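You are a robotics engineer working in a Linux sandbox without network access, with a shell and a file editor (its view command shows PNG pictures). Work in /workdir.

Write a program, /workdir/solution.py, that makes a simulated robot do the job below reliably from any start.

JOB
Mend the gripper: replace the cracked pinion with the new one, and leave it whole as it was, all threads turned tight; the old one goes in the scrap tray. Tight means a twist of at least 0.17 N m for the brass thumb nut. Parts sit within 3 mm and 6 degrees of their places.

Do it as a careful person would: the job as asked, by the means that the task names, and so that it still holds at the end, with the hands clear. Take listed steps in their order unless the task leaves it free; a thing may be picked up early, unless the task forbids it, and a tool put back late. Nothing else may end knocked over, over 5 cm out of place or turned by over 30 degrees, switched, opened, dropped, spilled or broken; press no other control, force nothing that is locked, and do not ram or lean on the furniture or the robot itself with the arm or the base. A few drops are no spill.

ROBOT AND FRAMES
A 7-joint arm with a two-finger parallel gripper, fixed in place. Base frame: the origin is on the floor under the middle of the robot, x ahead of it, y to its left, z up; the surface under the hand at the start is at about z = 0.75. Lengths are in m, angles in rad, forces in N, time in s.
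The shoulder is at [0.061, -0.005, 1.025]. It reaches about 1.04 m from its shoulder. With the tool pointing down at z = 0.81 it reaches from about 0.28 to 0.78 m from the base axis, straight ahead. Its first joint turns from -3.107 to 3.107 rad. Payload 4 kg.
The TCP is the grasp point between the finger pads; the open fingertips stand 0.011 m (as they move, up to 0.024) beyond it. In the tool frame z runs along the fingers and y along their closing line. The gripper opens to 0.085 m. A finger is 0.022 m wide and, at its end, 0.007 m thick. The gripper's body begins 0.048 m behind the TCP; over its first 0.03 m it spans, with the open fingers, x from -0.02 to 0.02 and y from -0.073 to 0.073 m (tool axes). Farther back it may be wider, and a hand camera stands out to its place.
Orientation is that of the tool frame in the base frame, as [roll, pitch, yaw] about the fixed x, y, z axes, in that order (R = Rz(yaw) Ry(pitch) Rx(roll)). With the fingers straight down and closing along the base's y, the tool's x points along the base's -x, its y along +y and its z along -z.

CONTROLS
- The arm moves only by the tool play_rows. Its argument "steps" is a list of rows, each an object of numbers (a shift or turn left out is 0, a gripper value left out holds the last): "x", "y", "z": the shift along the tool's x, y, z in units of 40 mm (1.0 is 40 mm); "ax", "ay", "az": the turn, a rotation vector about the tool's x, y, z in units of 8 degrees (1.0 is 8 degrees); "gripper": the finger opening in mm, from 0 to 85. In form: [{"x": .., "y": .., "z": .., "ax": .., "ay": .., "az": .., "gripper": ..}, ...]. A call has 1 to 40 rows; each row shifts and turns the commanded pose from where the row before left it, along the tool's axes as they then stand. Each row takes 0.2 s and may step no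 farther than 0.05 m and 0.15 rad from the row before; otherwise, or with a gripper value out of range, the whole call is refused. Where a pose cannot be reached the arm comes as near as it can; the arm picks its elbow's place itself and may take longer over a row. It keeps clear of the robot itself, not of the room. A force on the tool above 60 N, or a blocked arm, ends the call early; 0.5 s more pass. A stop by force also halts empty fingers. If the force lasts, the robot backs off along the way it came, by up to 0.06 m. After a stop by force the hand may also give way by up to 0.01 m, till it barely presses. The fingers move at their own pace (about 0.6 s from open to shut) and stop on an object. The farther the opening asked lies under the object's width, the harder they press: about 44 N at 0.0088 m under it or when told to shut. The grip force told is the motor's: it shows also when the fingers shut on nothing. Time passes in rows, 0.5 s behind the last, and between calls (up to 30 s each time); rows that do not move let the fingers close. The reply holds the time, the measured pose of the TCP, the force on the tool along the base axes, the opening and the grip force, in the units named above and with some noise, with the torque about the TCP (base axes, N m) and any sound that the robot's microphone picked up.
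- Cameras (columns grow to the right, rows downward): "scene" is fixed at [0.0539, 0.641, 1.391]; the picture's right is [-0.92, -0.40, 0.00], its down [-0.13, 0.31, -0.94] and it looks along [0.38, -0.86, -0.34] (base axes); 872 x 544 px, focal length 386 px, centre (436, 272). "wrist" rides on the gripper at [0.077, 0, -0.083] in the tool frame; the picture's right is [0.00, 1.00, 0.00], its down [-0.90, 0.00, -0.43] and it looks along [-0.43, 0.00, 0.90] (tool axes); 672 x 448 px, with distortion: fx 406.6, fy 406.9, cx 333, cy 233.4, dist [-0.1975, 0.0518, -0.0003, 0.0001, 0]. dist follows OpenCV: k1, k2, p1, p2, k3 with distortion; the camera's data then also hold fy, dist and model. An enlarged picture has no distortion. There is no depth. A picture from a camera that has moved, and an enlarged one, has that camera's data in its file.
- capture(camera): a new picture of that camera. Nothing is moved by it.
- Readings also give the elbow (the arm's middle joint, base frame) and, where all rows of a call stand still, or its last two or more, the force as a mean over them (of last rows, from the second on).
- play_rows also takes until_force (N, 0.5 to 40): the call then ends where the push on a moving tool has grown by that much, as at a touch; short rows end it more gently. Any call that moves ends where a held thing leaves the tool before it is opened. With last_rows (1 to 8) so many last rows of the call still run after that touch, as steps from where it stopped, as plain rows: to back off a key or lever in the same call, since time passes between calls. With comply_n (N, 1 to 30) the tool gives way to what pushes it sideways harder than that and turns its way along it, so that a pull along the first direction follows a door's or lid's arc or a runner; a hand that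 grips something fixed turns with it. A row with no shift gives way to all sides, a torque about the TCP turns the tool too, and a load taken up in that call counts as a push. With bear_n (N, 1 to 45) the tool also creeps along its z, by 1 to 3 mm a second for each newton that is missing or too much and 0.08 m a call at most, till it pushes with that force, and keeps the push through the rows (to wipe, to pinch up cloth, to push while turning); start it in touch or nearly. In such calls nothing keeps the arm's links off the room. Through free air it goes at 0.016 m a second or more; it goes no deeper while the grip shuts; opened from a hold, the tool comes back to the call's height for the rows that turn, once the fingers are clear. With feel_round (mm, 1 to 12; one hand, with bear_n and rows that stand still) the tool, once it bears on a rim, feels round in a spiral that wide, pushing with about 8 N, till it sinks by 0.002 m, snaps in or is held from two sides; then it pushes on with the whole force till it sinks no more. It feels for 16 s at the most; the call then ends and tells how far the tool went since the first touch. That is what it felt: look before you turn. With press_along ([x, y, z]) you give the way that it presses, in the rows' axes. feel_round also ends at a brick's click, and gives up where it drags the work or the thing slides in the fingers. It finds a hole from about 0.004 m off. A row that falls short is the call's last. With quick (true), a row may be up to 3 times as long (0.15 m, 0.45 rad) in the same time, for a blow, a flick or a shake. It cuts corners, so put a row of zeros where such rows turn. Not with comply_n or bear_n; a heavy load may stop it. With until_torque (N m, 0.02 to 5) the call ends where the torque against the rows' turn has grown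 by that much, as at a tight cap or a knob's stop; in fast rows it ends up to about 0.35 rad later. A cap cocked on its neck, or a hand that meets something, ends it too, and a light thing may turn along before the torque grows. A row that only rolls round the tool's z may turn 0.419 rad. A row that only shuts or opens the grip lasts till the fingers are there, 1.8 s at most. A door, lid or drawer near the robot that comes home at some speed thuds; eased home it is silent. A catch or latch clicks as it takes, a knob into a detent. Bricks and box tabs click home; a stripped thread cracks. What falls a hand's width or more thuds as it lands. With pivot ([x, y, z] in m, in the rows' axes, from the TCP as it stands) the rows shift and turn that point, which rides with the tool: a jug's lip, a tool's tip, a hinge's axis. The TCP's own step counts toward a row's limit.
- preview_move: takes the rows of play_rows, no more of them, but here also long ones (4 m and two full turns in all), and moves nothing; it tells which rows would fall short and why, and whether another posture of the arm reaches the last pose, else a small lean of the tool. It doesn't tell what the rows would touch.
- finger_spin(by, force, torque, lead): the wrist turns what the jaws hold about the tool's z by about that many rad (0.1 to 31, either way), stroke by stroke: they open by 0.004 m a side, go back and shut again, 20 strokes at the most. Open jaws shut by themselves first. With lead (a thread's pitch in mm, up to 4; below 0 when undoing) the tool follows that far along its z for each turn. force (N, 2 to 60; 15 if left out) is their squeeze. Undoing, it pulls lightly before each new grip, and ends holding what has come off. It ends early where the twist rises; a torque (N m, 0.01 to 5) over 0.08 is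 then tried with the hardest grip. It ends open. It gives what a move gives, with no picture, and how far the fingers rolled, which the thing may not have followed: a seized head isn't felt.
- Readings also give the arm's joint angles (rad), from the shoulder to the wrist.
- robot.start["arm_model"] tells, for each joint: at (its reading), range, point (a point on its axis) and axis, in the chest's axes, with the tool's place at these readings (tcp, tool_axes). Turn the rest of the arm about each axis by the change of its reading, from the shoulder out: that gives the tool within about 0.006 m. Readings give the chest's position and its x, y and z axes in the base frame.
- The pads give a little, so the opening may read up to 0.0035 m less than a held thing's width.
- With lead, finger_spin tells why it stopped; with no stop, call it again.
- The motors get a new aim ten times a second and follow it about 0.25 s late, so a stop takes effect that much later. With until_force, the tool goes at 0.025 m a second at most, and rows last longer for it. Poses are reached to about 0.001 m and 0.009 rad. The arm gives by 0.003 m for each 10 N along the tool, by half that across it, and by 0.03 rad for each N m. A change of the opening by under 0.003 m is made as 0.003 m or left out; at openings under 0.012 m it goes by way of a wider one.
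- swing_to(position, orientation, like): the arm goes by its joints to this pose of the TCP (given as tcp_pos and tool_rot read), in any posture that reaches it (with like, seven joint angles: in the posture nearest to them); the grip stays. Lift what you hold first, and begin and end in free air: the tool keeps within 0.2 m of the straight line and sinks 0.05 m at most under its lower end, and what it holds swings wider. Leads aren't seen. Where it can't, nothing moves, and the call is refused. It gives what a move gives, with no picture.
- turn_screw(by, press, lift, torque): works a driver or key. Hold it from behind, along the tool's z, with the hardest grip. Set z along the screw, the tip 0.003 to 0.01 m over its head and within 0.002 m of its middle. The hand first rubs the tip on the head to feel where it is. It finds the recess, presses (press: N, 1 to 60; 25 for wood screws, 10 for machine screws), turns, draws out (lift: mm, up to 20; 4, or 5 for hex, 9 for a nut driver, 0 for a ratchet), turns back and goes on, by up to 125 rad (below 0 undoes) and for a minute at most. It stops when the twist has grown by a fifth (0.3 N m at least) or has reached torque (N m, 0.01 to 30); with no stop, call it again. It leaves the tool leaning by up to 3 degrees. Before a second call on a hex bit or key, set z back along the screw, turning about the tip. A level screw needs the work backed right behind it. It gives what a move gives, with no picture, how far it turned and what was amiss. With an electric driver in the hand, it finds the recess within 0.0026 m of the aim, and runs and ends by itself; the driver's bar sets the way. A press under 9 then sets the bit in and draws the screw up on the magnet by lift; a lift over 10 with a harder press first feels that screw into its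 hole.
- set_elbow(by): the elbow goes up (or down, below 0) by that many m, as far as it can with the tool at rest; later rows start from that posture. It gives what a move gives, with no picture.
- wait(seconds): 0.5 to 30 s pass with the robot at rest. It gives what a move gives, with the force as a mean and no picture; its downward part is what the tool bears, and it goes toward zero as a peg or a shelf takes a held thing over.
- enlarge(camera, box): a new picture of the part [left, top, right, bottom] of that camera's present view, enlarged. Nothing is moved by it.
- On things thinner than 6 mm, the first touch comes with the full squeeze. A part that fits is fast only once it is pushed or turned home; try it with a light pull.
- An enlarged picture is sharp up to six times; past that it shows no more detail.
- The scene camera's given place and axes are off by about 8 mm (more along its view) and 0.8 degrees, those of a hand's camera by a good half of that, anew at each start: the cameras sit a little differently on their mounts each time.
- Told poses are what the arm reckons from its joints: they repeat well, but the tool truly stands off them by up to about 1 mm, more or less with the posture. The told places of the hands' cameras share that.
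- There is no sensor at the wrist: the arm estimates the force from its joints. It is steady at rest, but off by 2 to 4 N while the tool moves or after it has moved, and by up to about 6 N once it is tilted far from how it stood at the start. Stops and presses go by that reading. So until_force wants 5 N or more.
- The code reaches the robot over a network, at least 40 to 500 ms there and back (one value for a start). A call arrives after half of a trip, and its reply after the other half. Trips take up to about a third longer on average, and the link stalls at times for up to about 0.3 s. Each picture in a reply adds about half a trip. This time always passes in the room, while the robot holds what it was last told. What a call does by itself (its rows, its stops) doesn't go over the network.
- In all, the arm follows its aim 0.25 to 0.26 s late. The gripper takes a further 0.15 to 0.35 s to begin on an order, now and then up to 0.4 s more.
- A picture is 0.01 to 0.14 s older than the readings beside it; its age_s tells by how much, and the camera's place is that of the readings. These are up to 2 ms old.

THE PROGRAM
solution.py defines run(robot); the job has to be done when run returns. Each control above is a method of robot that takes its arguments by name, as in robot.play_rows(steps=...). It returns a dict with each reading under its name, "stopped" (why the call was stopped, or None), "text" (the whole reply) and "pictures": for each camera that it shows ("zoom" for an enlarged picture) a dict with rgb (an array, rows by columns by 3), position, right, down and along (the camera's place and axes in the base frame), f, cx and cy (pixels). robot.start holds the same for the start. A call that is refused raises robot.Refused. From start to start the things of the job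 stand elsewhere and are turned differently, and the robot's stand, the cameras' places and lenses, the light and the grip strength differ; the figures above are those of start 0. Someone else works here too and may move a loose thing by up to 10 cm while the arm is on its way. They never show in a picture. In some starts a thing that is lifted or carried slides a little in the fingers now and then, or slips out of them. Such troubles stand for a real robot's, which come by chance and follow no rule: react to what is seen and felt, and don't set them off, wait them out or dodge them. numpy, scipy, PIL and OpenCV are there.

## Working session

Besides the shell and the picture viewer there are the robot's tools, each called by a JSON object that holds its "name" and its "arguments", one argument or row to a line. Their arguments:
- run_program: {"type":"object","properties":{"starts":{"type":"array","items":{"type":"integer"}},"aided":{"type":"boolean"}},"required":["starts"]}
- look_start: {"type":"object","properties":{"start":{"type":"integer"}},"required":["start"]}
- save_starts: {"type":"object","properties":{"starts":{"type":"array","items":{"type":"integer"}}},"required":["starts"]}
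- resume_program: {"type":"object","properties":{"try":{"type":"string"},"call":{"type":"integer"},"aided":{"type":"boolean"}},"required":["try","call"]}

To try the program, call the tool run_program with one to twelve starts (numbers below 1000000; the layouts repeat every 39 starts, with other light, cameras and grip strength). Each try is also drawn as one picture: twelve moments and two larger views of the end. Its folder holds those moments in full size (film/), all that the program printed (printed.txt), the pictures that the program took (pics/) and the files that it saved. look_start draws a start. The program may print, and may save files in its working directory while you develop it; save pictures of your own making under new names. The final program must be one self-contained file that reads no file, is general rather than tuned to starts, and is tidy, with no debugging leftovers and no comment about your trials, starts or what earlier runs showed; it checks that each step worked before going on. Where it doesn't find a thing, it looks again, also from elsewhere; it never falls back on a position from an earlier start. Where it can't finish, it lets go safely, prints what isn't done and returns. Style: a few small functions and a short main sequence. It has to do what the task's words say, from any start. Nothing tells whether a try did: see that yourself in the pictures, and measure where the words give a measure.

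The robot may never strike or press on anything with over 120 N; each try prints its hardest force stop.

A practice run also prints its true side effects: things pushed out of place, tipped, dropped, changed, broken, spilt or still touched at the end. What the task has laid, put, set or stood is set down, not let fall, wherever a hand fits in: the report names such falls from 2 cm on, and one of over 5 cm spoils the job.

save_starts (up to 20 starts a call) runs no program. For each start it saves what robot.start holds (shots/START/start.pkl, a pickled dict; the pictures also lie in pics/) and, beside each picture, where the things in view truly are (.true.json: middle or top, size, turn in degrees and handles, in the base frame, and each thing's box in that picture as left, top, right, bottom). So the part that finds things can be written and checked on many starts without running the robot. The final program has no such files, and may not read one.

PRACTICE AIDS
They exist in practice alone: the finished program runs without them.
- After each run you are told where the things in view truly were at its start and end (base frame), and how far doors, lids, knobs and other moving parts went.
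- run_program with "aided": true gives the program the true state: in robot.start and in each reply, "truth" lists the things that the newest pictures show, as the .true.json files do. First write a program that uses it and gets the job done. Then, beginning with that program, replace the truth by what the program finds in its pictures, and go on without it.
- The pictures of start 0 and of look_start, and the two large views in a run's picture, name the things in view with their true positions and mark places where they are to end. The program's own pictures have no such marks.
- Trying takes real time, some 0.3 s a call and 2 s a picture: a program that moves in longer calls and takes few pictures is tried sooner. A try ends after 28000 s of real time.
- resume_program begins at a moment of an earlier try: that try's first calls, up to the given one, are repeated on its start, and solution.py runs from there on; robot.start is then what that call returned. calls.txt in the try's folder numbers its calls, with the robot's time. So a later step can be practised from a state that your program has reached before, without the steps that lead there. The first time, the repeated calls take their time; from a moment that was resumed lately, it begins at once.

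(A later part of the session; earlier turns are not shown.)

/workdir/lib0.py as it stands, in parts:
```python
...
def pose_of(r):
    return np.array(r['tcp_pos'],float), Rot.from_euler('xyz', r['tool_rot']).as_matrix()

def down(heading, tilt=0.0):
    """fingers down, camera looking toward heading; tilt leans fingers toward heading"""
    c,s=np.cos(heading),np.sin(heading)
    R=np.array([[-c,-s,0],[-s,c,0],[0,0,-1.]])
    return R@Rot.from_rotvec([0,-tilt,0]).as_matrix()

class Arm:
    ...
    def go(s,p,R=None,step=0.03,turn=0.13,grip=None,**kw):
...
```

```bash
cd /workdir/runs/004_start0; ls -R .; cat calls.txt | cut -c1-200; cut -c1-600 printed.txt | head -70
```

```text
.:
calls.txt
film
film.png
pics
printed.txt
solution.py

./film:
00_0s.png
01_0s.png
02_0s.png
03_6s.png
04_6s.png
05_6s.png
06_6s.png
07_6s.png
08_6s.png
09_10s.png
10_10s.png
11_10s.png

./pics:
000_scene.json
000_scene.png
000_wrist.json
000_wrist.png
001_zoom.json
001_zoom.png
003_wrist.json
003_wrist.png
004_zoom.json
004_zoom.png
005_zoom.json
005_zoom.png
006_zoom.json
006_zoom.png
007_zoom.json
007_zoom.png
009_wrist.json
009_wrist.png
012_wrist.json
012_wrist.png
013_zoom.json
013_zoom.png
015_wrist.json
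015_wrist.png
016_zoom.json
016_zoom.png
1 0.1 s enlarge
2 2.4 s play_rows
3 2.5 s capture
4 2.6 s enlarge
5 2.8 s enlarge
6 2.9 s enlarge
7 3.1 s enlarge
8 4.7 s play_rows
9 4.8 s capture
10 5.9 s play_rows
11 6.0 s capture
12 6.1 s enlarge
13 9.2 s play_rows
14 9.3 s capture
15 9.5 s enlarge
[{'name': 'new pinion', 'centre': [0.466, -0.409, 0.761], 'size': [0.034, 0.034, 0.022], 'yaw': 53.0, 'tilt': 0, 'foot_top_z': [0.75, 0.772]}, {'name': 'gripper cover', 'centre': [0.541, -0.315, 0.834], 'size': [0.192, 0.07, 0.03], 'yaw': -135.0, 'tilt': 0, 'foot_top_z': [0.819, 0.849]}, {'name': 'gripper finger', 'centre': [0.515, -0.341, 0.861], 'size': [0.028, 0.026, 0.07], 'yaw': -135.0, 'tilt': 0, 'foot_top_z': [0.826, 0.896]}, {'name': 'brass thumb nut', 'centre': [0.598, -0.258, 0.832], 'size': [0.024, 0.024, 0.015], 'yaw': -135.0, 'tilt': 0, 'foot_top_z': [0.824, 0.839]}, {'name': 'gri
time: 2.4
tcp_pos: [0.4842, -0.2593, 1.0041]
tool_rot: [-3.138, 0.597, 2.36]
contact_force: [1.5, 1.4, 1.7]
torque: [-0.21, 0.41, -0.42]
opening: 0.0851
grasp_force: 0.0
joint angles: [0.546, 0.309, 1.229, 2.032, -0.422, 0.436, -3.014]
elbow: [0.179, 0.0612, 1.4239]
joints allow a turn about the tool's z of: [0.698, -6.283]
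chest position: [0.0, 0.0, 1.0247]
chest axes: [[1.0, 0.0, 0.0], [0.0, 1.0, 0.0], [0.0, 0.0, 1.0]] dict_keys([])
taken
2.49 times; it has an f, cx and cy of its own {'position': array([ 0.407 , -0.181 ,  1.0294]), 'right': array([ 0.7054,  0.7089, -0.0044]), 'down': array([ 0.36  , -0.3529,  0.8636]), 'along': array([ 0.6107, -0.6107, -0.5041]), 'f': 1012.3, 'cx': 650.8, 'cy': 481.3, 'age_s': 0.039} (448, 672, 3)
2.48 times; it has an f, cx and cy of its own {'position': array([ 0.407 , -0.1809,  1.0294]), 'right': array([ 0.7051,  0.7091, -0.0045]), 'down': array([ 0.3601, -0.3527,  0.8636]), 'along': array([ 0.6109, -0.6105, -0.5041]), 'f': 1010.1, 'cx': 10.5, 'cy': 481.3, 'age_s': 0.045} (448, 672, 3)
2.56 times; it has an f, cx and cy of its own {'position': array([ 0.407 , -0.1809,  1.0294]), 'right': array([ 0.705 ,  0.7092, -0.0044]), 'down': array([ 0.3601, -0.3527,  0.8637]), 'along': array([ 0.611 , -0.6105, -0.5041]), 'f': 1040.8, 'cx': 653.7, 'cy': 92.1, 'age_s': 0.028} (448, 672, 3)
2.55 times; it has an f, cx and cy of its own {'position': array([ 0.407 , -0.1809,  1.0294]), 'right': array([ 0.705 ,  0.7092, -0.0043]), 'down': array([ 0.3601, -0.3527,  0.8637]), 'along': array([ 0.6111, -0.6104, -0.504 ]), 'f': 1037.5, 'cx': 7.7, 'cy': 92.3, 'age_s': 0.035} (448, 672, 3)
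time: 4.7
tcp_pos: [0.5408, -0.3146, 0.9542]
tool_rot: [3.142, -0.003, 2.353]
contact_force: [-0.3, -0.5, 0.7]
torque: [0.15, 0.03, 0.2]
opening: 0.0851
grasp_force: 0.0
joint angles: [-0.176, 0.81, 0.885, 1.155, -0.6, 1.433, -2.958]
elbow: [0.3619, -0.061, 1.3111]
joints allow a turn about the tool's z of: [0.175, -6.283]
chest position: [0.0, 0.0, 1.0247]
chest axes: [[1.0, 0.0, 0.0], [0.0, 1.0, 0.0], [0.0, 0.0, 1.0]]
time: 5.9
tcp_pos: [0.5131, -0.2857, 0.9539]
tool_rot: [3.14, 0.009, 2.356]
contact_force: [0.0, -0.3, 0.7]
torque: [0.02, -0.16, 0.03]
opening: 0.0851
grasp_force: 0.0
joint angles: [-0.082, 0.719, 0.911, 1.347, -0.569, 1.333, -2.932]
elbow: [0.3401, -0.0309, 1.3379]
joints allow a turn about the tool's z of: [0.349, -6.283]
chest position: [0.0, 0.0, 1.0247]
chest axes: [[1.0, 0.0, 0.0], [0.0, 1.0, 0.0], [0.0, 0.0, 1.0]]
time: 9.2
tcp_pos: [0.4552, -0.2313, 0.8649]
tool_rot: [-3.14, 0.695, 2.359]
contact_force: [0.7, -0.2, 1.0]
torque: [0.16, 0.19, -0.16]
opening: 0.0851
grasp_force: 0.1
joint angles: [-0.508, 0.461, -0.208, 2.402, -0.806, -0.513, -2.71]
elbow: [0.2199, -0.095, 1.402]
joints allow a turn about the tool's z of: [0.873, -6.283]
chest position: [0.0, 0.0, 1.0247]
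chest axes: [[1.0, 0.0, 0.0], [0.0, 1.0, 0.0], [0.0, 0.0, 1.0]]
[{'name': 'jaw rack', 'centre': [0.529, -0.314, 0.823], 'size': [0.077, 0.036, 0.034], 'yaw': -135.0, 'tilt': 0, 'foot_top_z': [0.806, 0.839]}, {'name': 'new pinion', 'centre': [0.466, -0.409, 0.761], 'size': [0.034, 0.034, 0.022], 'yaw': 53.0, 'tilt': 0, 'foot_top_z': [0.75, 0.772]}, {'name': 'gripper cover', 'centre': [0.541, -0.315, 0.834], 'size': [0.192, 0.07, 0.03], 'yaw': -135.0, 'tilt': 0, 'foot_top_z': [0.819, 0.849]}, {'name': 'gripper finger', 'centre': [0.515, -0.341, 0.861], 'size': [0.028, 0.026, 0.07], 'yaw': -135.0, 'tilt': 0, 'foot_top_z': [0.826, 0.896]}, {'name': 'brass thum
```

View /workdir/runs/004_start0/film.png

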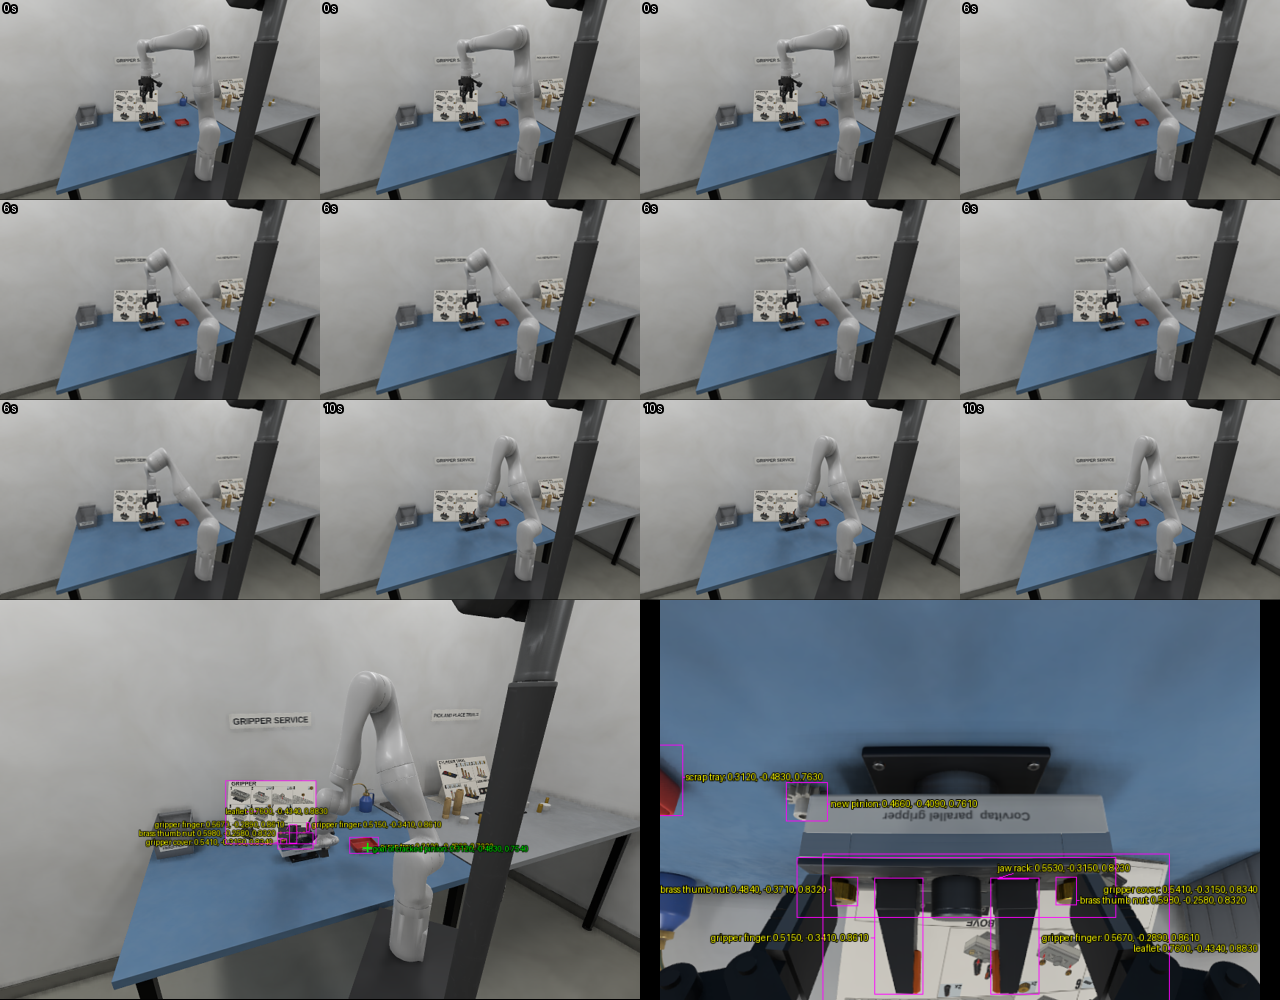

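```bash
cd /workdir; cat > mont.py <<'E'
import sys,cv2,numpy as np
# usage: mont.py out cols rot scale files...
out,cols,rot,sc=sys.argv[1],int(sys.argv[2]),int(sys.argv[3]),float(sys.argv[4])
ims=[]
for f in sys.argv[5:]:
    im=cv2.imread(f)
    if rot: im=im[::-1,::-1].copy()
    im=cv2.resize(im,(int(672*sc),int(448*sc)),interpolation=cv2.INTER_AREA if sc<1 else cv2.INTER_CUBIC)
    cv2.putText(im,'/'.join(f.split('/')[-3:]).replace('pics/','')[:-4],(3,12),0,0.42,(0,255,255),1)
    ims.append(im)
while len(ims)%cols: ims.append(np.zeros_like(ims[0]))
cv2.imwrite(out,np.vstack([np.hstack(ims[i:i+cols]) for i in range(0,len(ims),cols)]))
E
P=runs/004_start0/pics; python3 mont.py pics/a.png 2 1 1 $P/003_wrist.png $P/009_wrist.png $P/012_wrist.png $P/013_zoom.png $P/016_zoom.png $P/007_zoom.png
```

```text
(no output)
```

View /workdir/pics/a.png

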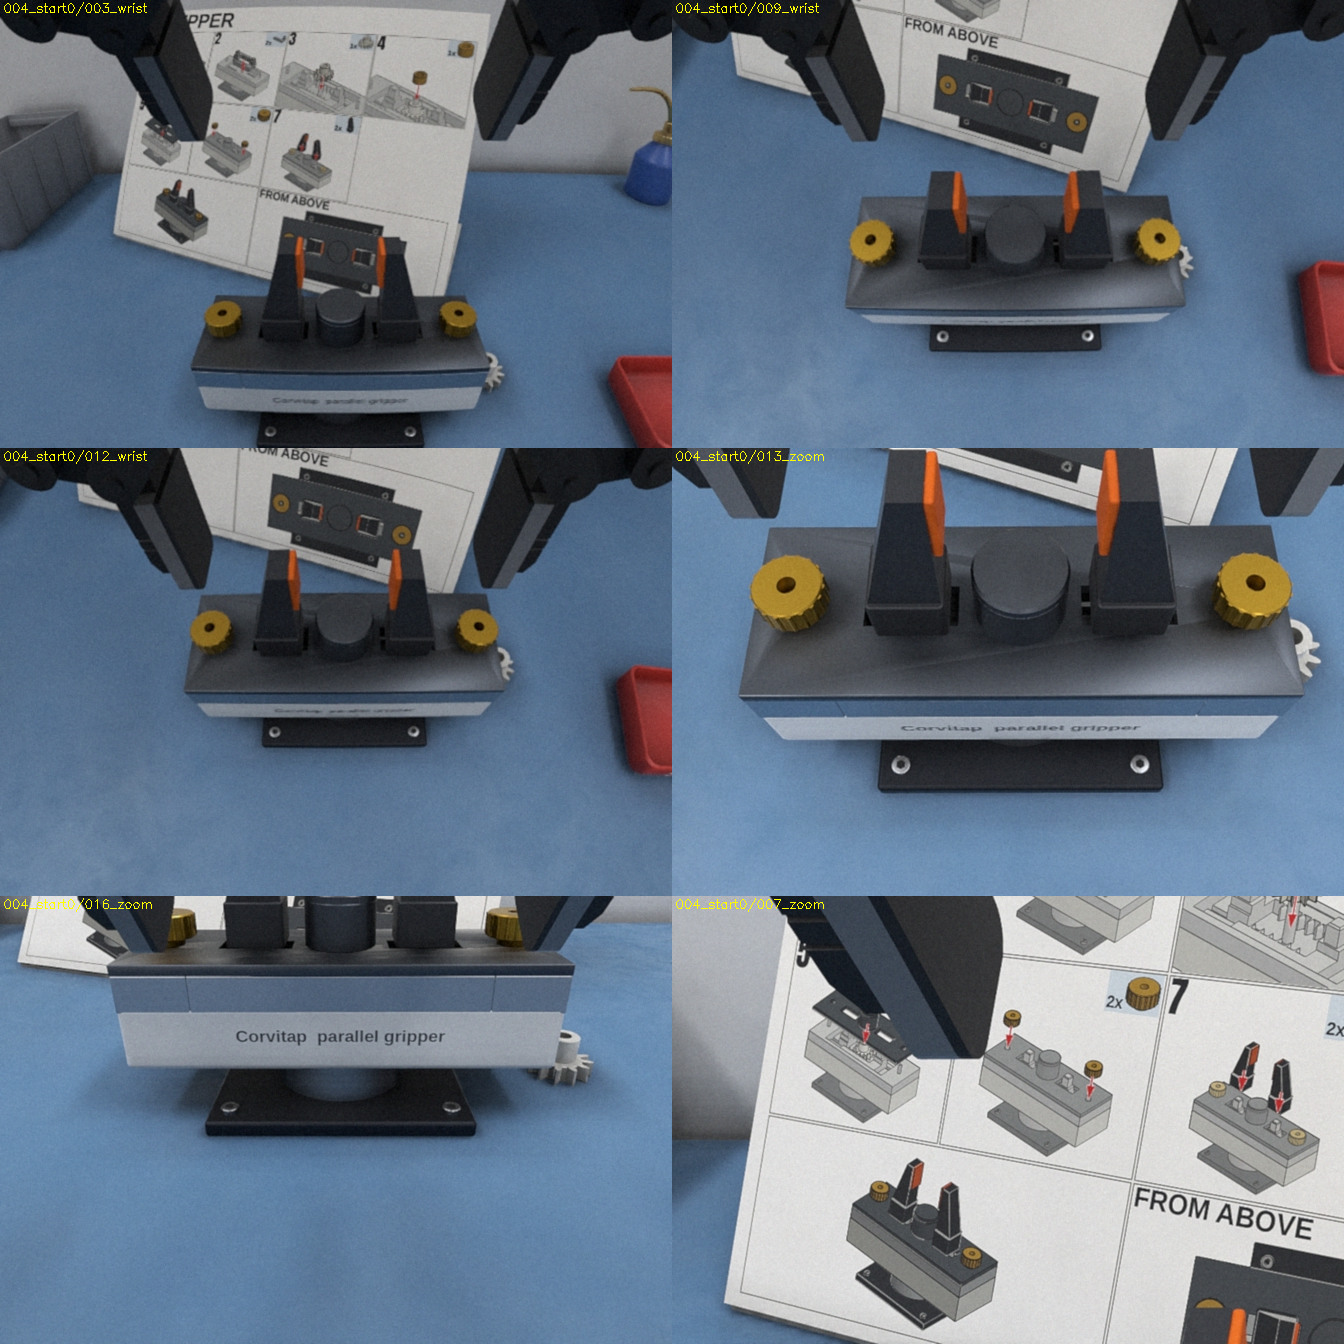

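View /workdir/runs/004_start0/pics/001_zoom.png

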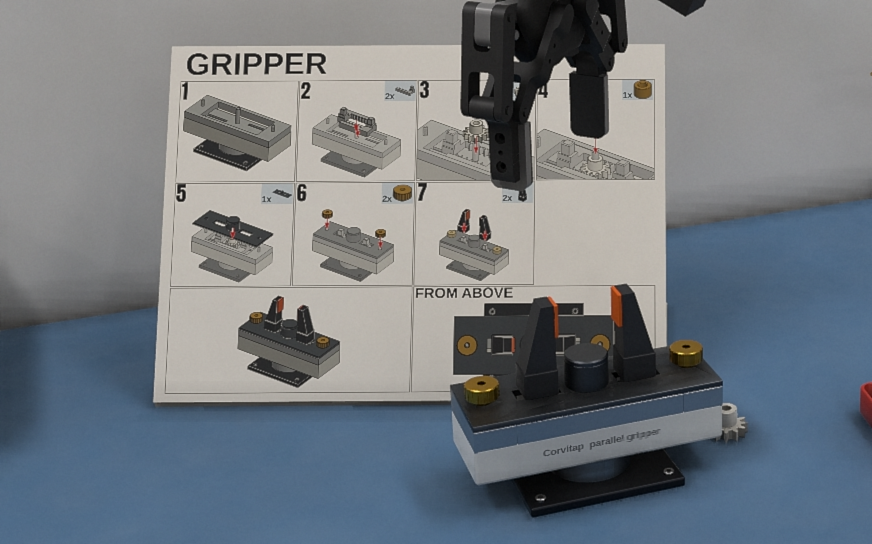

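```bash
cd /workdir; cat lib0.py > solution.py; cat >> solution.py <<'E'
def run(robot):
    a=Arm(robot)
    T={t['name']:t for t in robot.start['truth']}
    c=np.array(T['gripper cover']['centre']); h=np.radians(-45)
    f=np.array([np.cos(h),np.sin(h),0])
    r=a.go(c-0.08*f+[0,0,0.17],down(h,0.6))
    def z(u,v,w=56):
        u,v=672-u,448-v
        robot.enlarge(camera='wrist',box=[u-w,v-w*2/3,u+w,v+w*2/3])
    z(245,70);z(325,75,62);z(420,80,66);z(235,145);z(312,155)
    r=a.go(c-0.08*f+[0,0,0.17],down(h+0.35,0.6))
    robot.capture(camera='wrist')
    z(322,70);z(315,140)
    p=np.array(T['new pinion']['centre'])
    h2=h+1.2
    f=np.array([np.cos(h2),np.sin(h2),0])
    r=a.go(p+[0,0,0.25],down(h2))
    r=a.go(p+[0,0,0.11],down(h2))
    robot.capture(camera='wrist')
    z(336,262)
    z(336,200,150)
E
```

```text
(no output)
```

{"name": "run_program", "arguments": {
  "starts": [0],
  "aided": true
}}

```text
start 0: the program ran to its end; ended at 9 s after 15 calls; force stops 0; side effects: none; picture: runs/005_start0/film.png
truly, at the start (base frame, m): new pinion middle [0.466, -0.409, 0.761], turned 53.0 degrees; gripper cover middle [0.541, -0.315, 0.834], turned -135.0 degrees; gripper finger middle [0.515, -0.341, 0.861], turned -135.0 degrees; brass thumb nut middle [0.598, -0.258, 0.832], turned -135.0 degrees; gripper finger middle [0.567, -0.289, 0.861], turned 45.0 degrees; brass thumb nut middle [0.484, -0.371, 0.832], turned -135.0 degrees; scrap tray top [0.312, -0.483, 0.754], turned -141.0 degrees
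truly, at the end (base frame, m): jaw rack middle [0.529, -0.314, 0.823], turned -135.0 degrees; new pinion middle [0.466, -0.409, 0.761], turned 53.0 degrees; gripper cover middle [0.541, -0.315, 0.834], turned -135.0 degrees; gripper finger middle [0.515, -0.341, 0.861], turned -135.0 degrees; brass thumb nut middle [0.598, -0.258, 0.832], turned -135.0 degrees; gripper finger middle [0.567, -0.289, 0.861], turned 45.0 degrees; brass thumb nut middle [0.484, -0.371, 0.832], turned -135.0 degrees; scrap tray top [0.312, -0.483, 0.754], turned -141.0 degrees; scrap tray middle [0.312, -0.483, 0.763], turned -141.0 degrees; leaflet middle [0.76, -0.434, 0.883], turned -156.0 degrees
```

```bash
cd /workdir; P=runs/005_start0/pics; ls $P; python3 mont.py pics/a.png 2 1 1 $P/002_zoom.png $P/003_zoom.png $P/004_zoom.png $P/005_zoom.png $P/014_zoom.png $P/015_zoom.png
```

```text
000_scene.json
000_scene.png
000_wrist.json
000_wrist.png
002_zoom.json
002_zoom.png
003_zoom.json
003_zoom.png
004_zoom.json
004_zoom.png
005_zoom.json
005_zoom.png
006_zoom.json
006_zoom.png
008_wrist.json
008_wrist.png
009_zoom.json
009_zoom.png
010_zoom.json
010_zoom.png
014_wrist.json
014_wrist.png
015_zoom.json
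015_zoom.png
016_zoom.json
016_zoom.png[ WARN:0@0.053] global loadsave.cpp:275 findDecoder imread_('runs/005_start0/pics/014_zoom.png'): can't open/read file: check file path/integrity
Traceback (most recent call last):
  File "/workdir/mont.py", line 7, in <module>
    if rot: im=im[::-1,::-1].copy()
               ~~^^^^^^^^^^^
TypeError: 'NoneType' object is not subscriptable
```

View /workdir/pics/a.png

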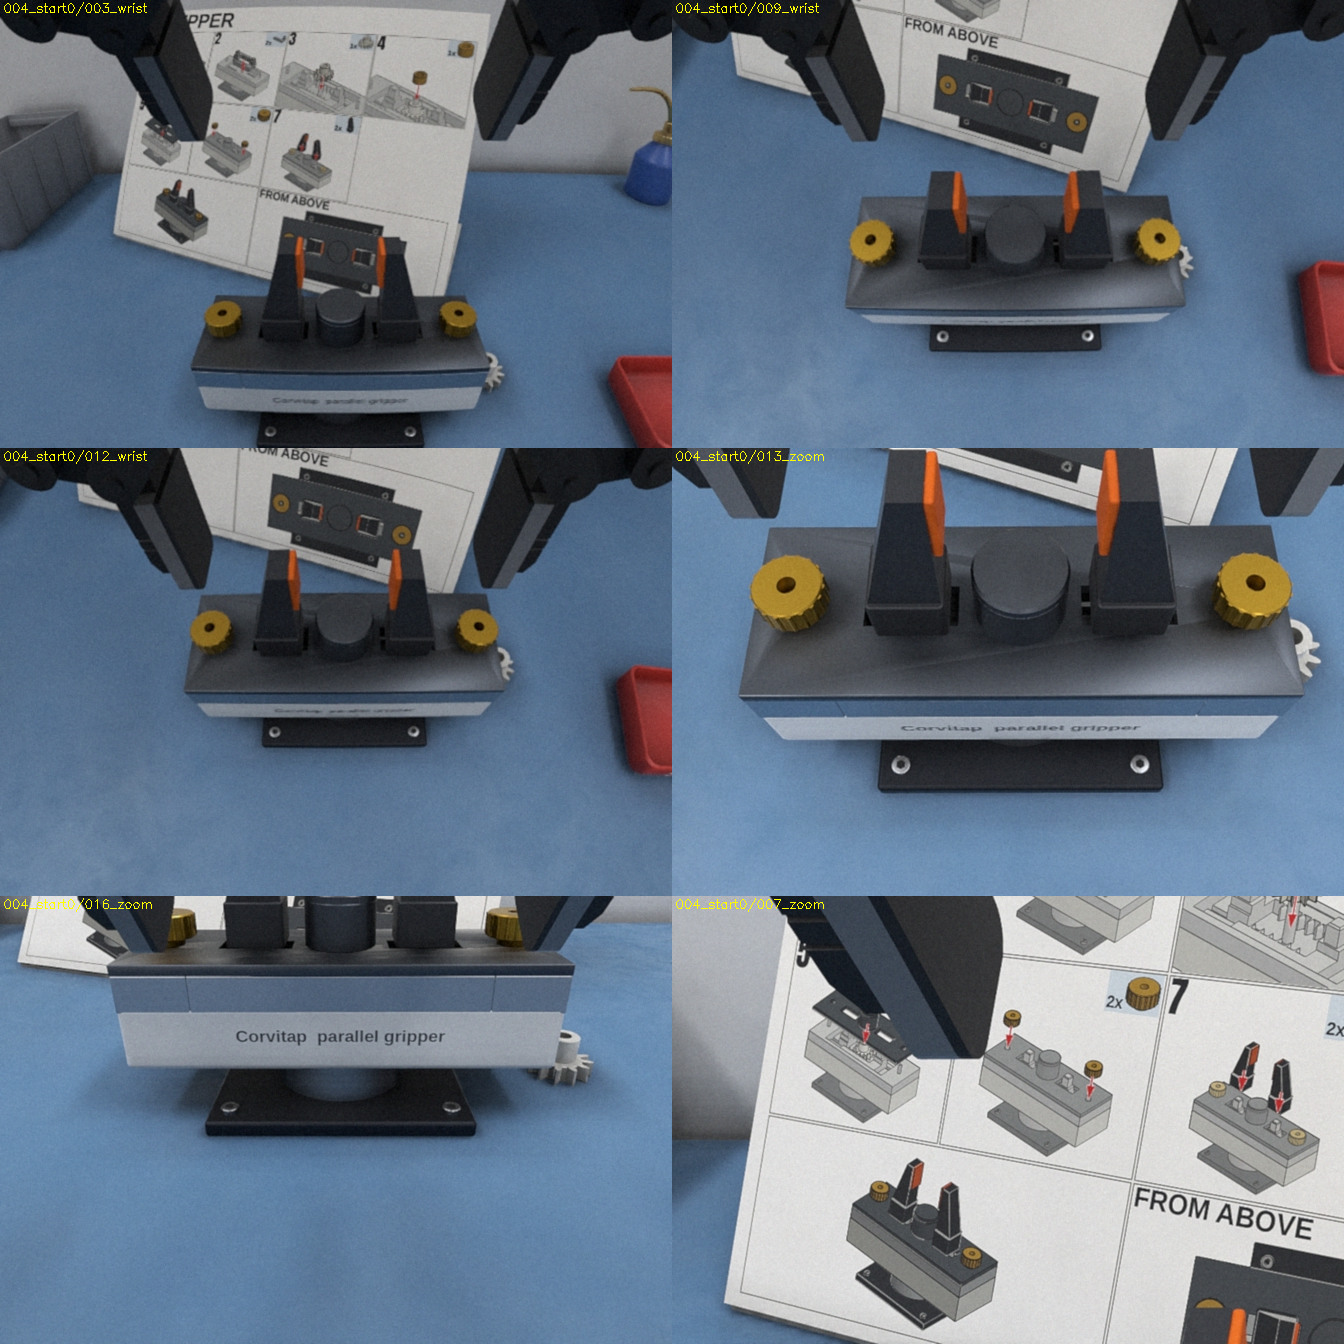

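```bash
cd /workdir; P=runs/005_start0/pics; python3 mont.py pics/a.png 2 1 1 $P/002_zoom.png $P/003_zoom.png $P/004_zoom.png $P/005_zoom.png $P/010_zoom.png $P/016_zoom.png
```

```text
(no output)
```

View /workdir/pics/a.png

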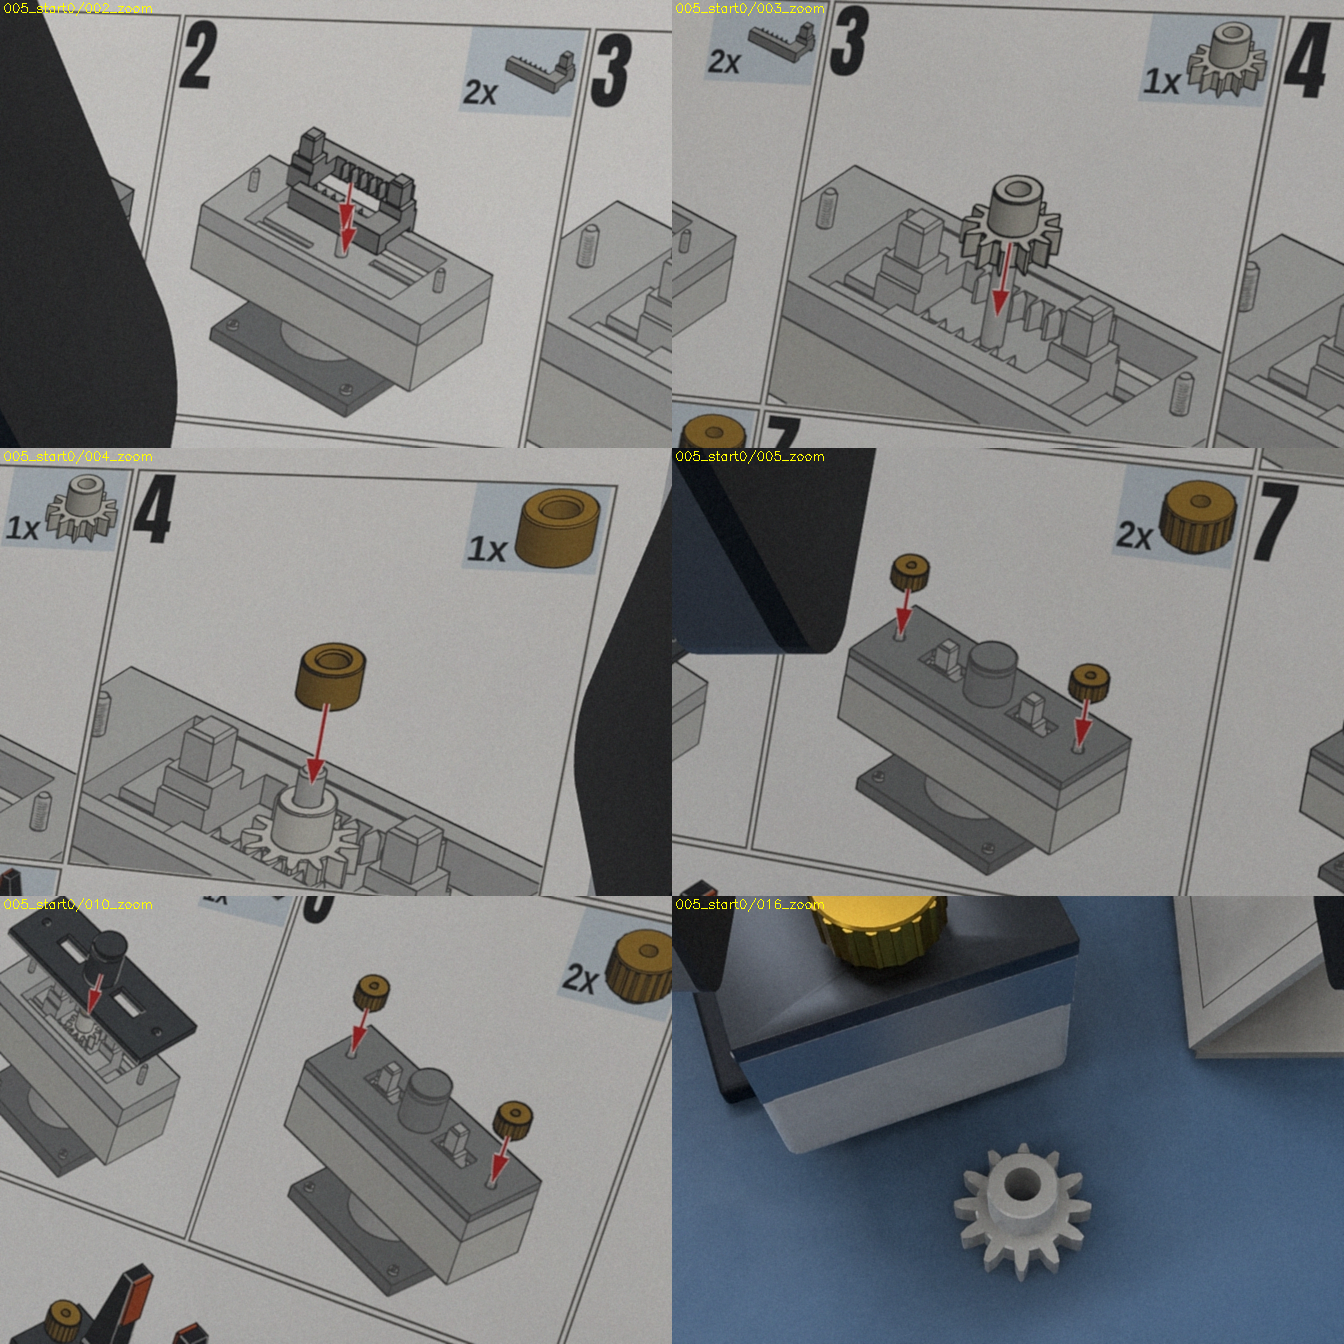

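```bash
cd /workdir; python3 mont.py pics/a.png 5 0 0.56 $(for i in $(seq 0 19); do echo shots/$i/pics/000_scene.png; done); python3 mont.py pics/b.png 7 1 0.4 $(for i in $(seq 0 39); do echo shots/$i/pics/000_wrist.png; done); python3 - <<'E'
import pickle,numpy as np
from scipy.spatial.transform import Rotation as Rot
for s in range(0,40,4):
    d=pickle.load(open(f'/workdir/shots/{s}/start.pkl','rb'))
    w=d['pictures']['wrist'];R=Rot.from_euler('xyz',d['tool_rot']).as_matrix()
    print(s,(R.T@(w['position']-d['tcp_pos'])).round(4),(R.T@w['along']).round(4),(R.T@w['right']).round(4),w['f'],w['fy'],w['cx'],w['cy'],w['dist'], d['arm_model']['point'][:2], d['arm_model']['range'][-1])
E
```

```text
0 [ 0.0762  0.0001 -0.0831] [-0.4299 -0.0015  0.9029] [5.0e-04 1.0e+00 1.9e-03] 406.6 406.9 333.0 233.4 [-1.975e-01  5.180e-02 -3.000e-04  1.000e-04  0.000e+00] [[0.06, 0.0, -0.1284], [0.0613, -0.0052, 0.0]] [-3.05433, 3.05433]
4 [ 0.0775 -0.0007 -0.0831] [-0.4304  0.0016  0.9026] [ 0.0014  1.     -0.0011] 406.6 406.9 333.0 233.4 [-1.975e-01  5.180e-02 -3.000e-04  1.000e-04  0.000e+00] [[0.06, 0.0, -0.1284], [0.0568, -0.0043, 0.0]] [-3.05433, 3.05433]
8 [ 0.0777 -0.0002 -0.0828] [-0.4312  0.002   0.9023] [-1.0e-04  1.0e+00 -2.1e-03] 406.6 406.9 333.0 233.4 [-1.975e-01  5.180e-02 -3.000e-04  1.000e-04  0.000e+00] [[0.06, 0.0, -0.1284], [0.0611, -0.0053, 0.0]] [-3.05433, 3.05433]
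12 [ 0.0768  0.0006 -0.0831] [-0.4304  0.0011  0.9027] [-5.0e-04  1.0e+00 -1.5e-03] 406.6 406.9 333.0 233.4 [-1.975e-01  5.180e-02 -3.000e-04  1.000e-04  0.000e+00] [[0.06, 0.0, -0.1284], [0.0577, -0.0048, 0.0]] [-3.05433, 3.05433]
16 [ 0.0774 -0.0003 -0.083 ] [-4.291e-01  3.000e-04  9.032e-01] [1.2e-03 1.0e+00 3.0e-04] 406.6 406.9 333.0 233.4 [-1.975e-01  5.180e-02 -3.000e-04  1.000e-04  0.000e+00] [[0.06, 0.0, -0.1284], [0.0645, 0.003, 0.0]] [-3.05433, 3.05433]
20 [ 0.0767 -0.0006 -0.0833] [-0.4294 -0.0016  0.9031] [6.e-04 1.e+00 2.e-03] 406.6 406.9 333.0 233.4 [-1.975e-01  5.180e-02 -3.000e-04  1.000e-04  0.000e+00] [[0.06, 0.0, -0.1284], [0.0547, -0.0009, 0.0]] [-3.05433, 3.05433]
24 [ 0.0768  0.0007 -0.0829] [-0.4303 -0.0024  0.9027] [-0.0029  1.      0.0013] 406.6 406.9 333.0 233.4 [-1.975e-01  5.180e-02 -3.000e-04  1.000e-04  0.000e+00] [[0.06, 0.0, -0.1284], [0.0556, -0.003, 0.0]] [-3.05433, 3.05433]
28 [ 0.0766  0.0007 -0.0829] [-4.299e-01 -3.000e-04  9.030e-01] [-1.8e-03  1.0e+00 -5.0e-04] 406.6 406.9 333.0 233.4 [-1.975e-01  5.180e-02 -3.000e-04  1.000e-04  0.000e+00] [[0.06, 0.0, -0.1284], [0.0583, -0.0051, 0.0]] [-3.05433, 3.05433]
32 [ 0.0762 -0.0009 -0.083 ] [-4.318e-01 -2.000e-04  9.020e-01] [2.e-04 1.e+00 2.e-04] 406.6 406.9 333.0 233.4 [-1.975e-01  5.180e-02 -3.000e-04  1.000e-04  0.000e+00] [[0.06, 0.0, -0.1284], [0.0567, -0.0043, 0.0]] [-3.05433, 3.05433]
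36 [ 0.076   0.0002 -0.0831] [-0.4309  0.0022  0.9023] [ 0.0024  1.     -0.0014] 406.6 406.9 333.0 233.4 [-1.975e-01  5.180e-02 -3.000e-04  1.000e-04  0.000e+00] [[0.06, 0.0, -0.1284], [0.0557, -0.0033, 0.0]] [-3.05433, 3.05433]
```

View /workdir/pics/a.png

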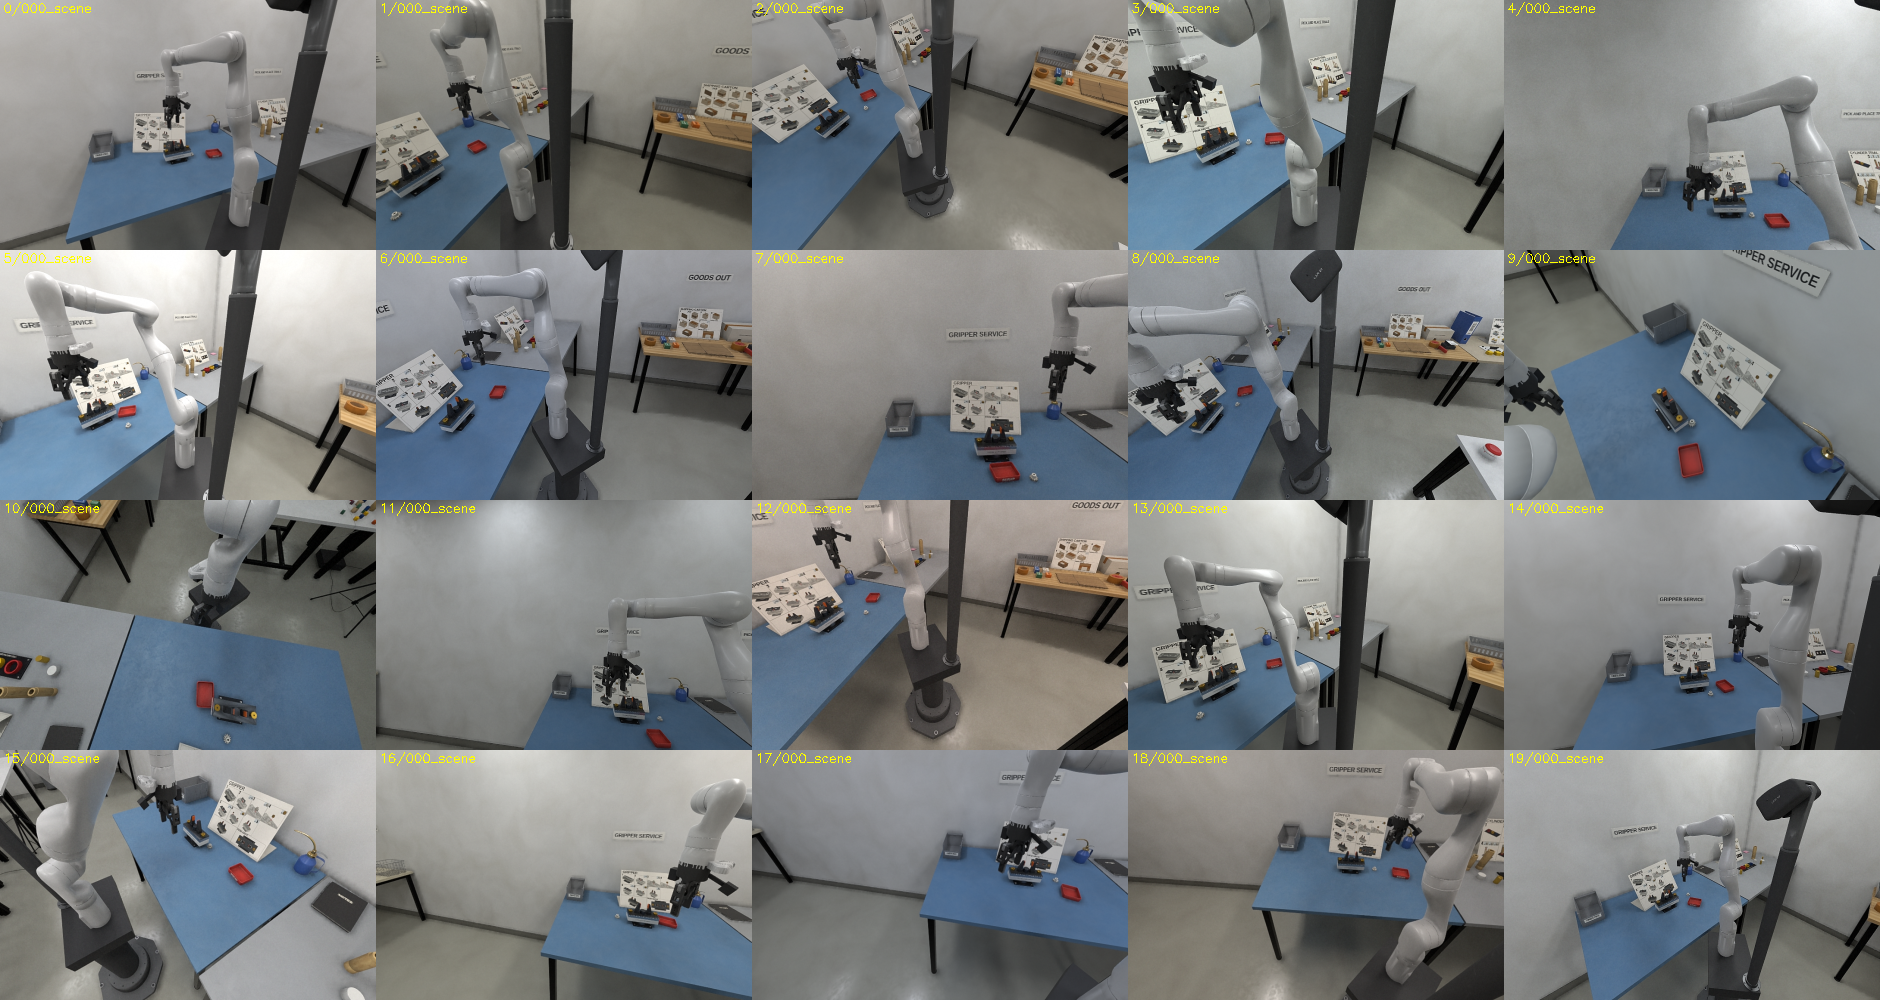

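View /workdir/pics/b.png

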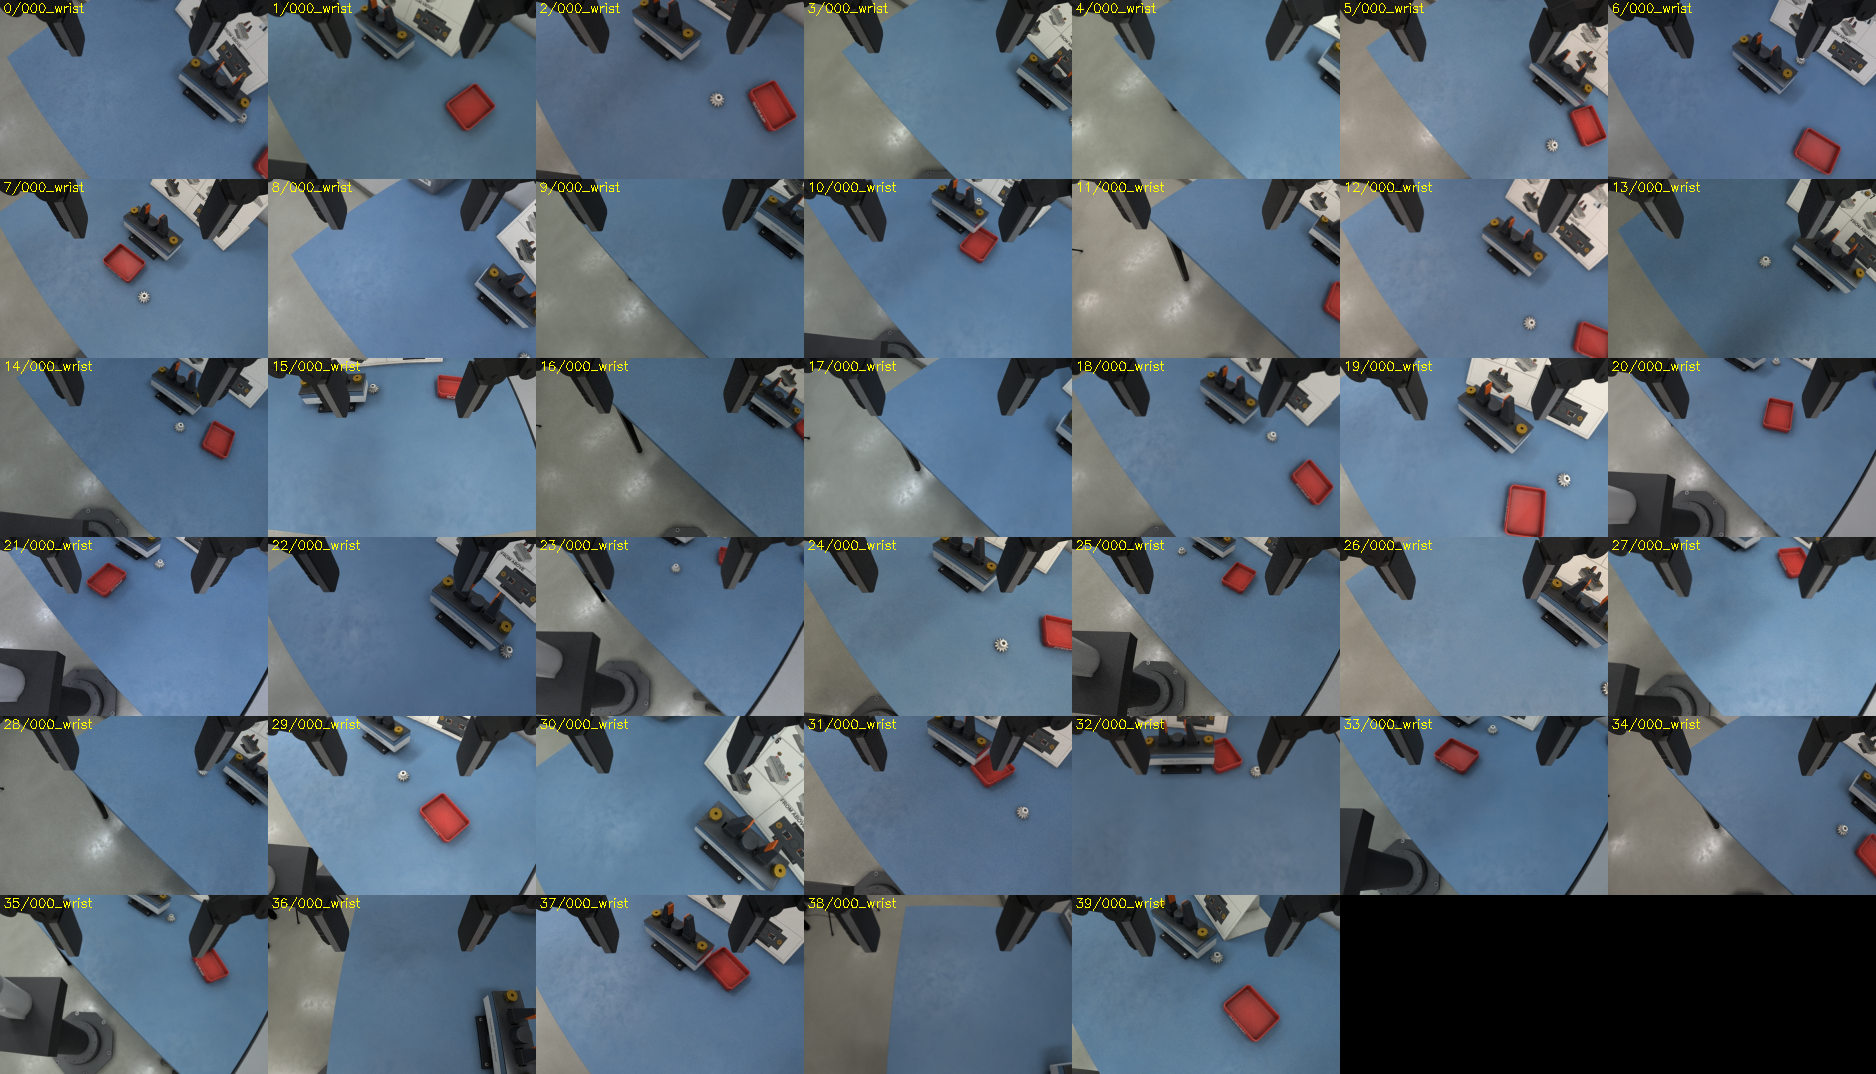

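```bash
cd /workdir; cat lib0.py > solution.py; cat >> solution.py <<'E'
import pickle
np.set_printoptions(precision=2,suppress=True,linewidth=200)
def err(r,p,R):
    q,Q=pose_of(r)
    return (q-p)*1000, Rot.from_matrix(Q@R.T).as_rotvec()*1000
def run(robot):
    a=Arm(robot)
    T={t['name']:t for t in robot.start['truth']}
    c=np.array(T['gripper cover']['centre']); h=np.radians(45)
    p=c+[0,0,0.12];R=down(h)
    r=a.go(p,R); print(r['text'])
    print('go',*err(r,p,R))
    for i in range(3):
        r=robot.play_rows(steps=[{'x':0}]); print('zero',*err(r,p,R),r['contact_force'],r['time'])
    r=robot.wait(seconds=2); print('wait',*err(r,p,R),r['contact_force'],r['time'])
    a.p,a.R=pose_of(r)
    for i in range(5):
        r=a.go(p,R); print('fix',*err(r,p,R),r['contact_force'])
    for k in 'xyz':
      for sg in (1,-1):
        for i in range(5):
            r=robot.play_rows(steps=[{k:sg*0.3/40}]); print('step',k,sg,*err(r,p,R),r['contact_force'])
    a.p,a.R=pose_of(r)
    data=[]
    for hh,t,off in [(45,0,[0,0,.12]),(45,0.0,[0,0,.2]),(90,0,[0,0,.12]),(135,0,[0,0,.12]),(135,0,[0,0,.2]),(180,0,[0,0,.12]),(225,0,[0,0,.12]),(135,-0.3,[0,0,.12]),(45,-0.4,[0,0,.12]),(0,0,[0,0,.12]),(45,0.8,[-0.07,-0.07,.07])]:
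        p=c+off;R=down(np.radians(hh),t)
        r=a.go(p,R); print('go',hh,*err(r,p,R),r['joint angles'])
        r2=robot.wait(seconds=0.5); print('wait',hh,*err(r2,p,R))
        k=robot.capture(camera='wrist'); w=k['pictures']['wrist']
        q,Q=pose_of(r2)
        print(list(k.keys()),(Q.T@(w['position']-q))*1000,Q.T@w['along']*1000,Q.T@w['right']*1000)
        data.append((r2,w))
    pickle.dump(data,open('cal.pkl','wb'))
E
```

```text
(no output)
```

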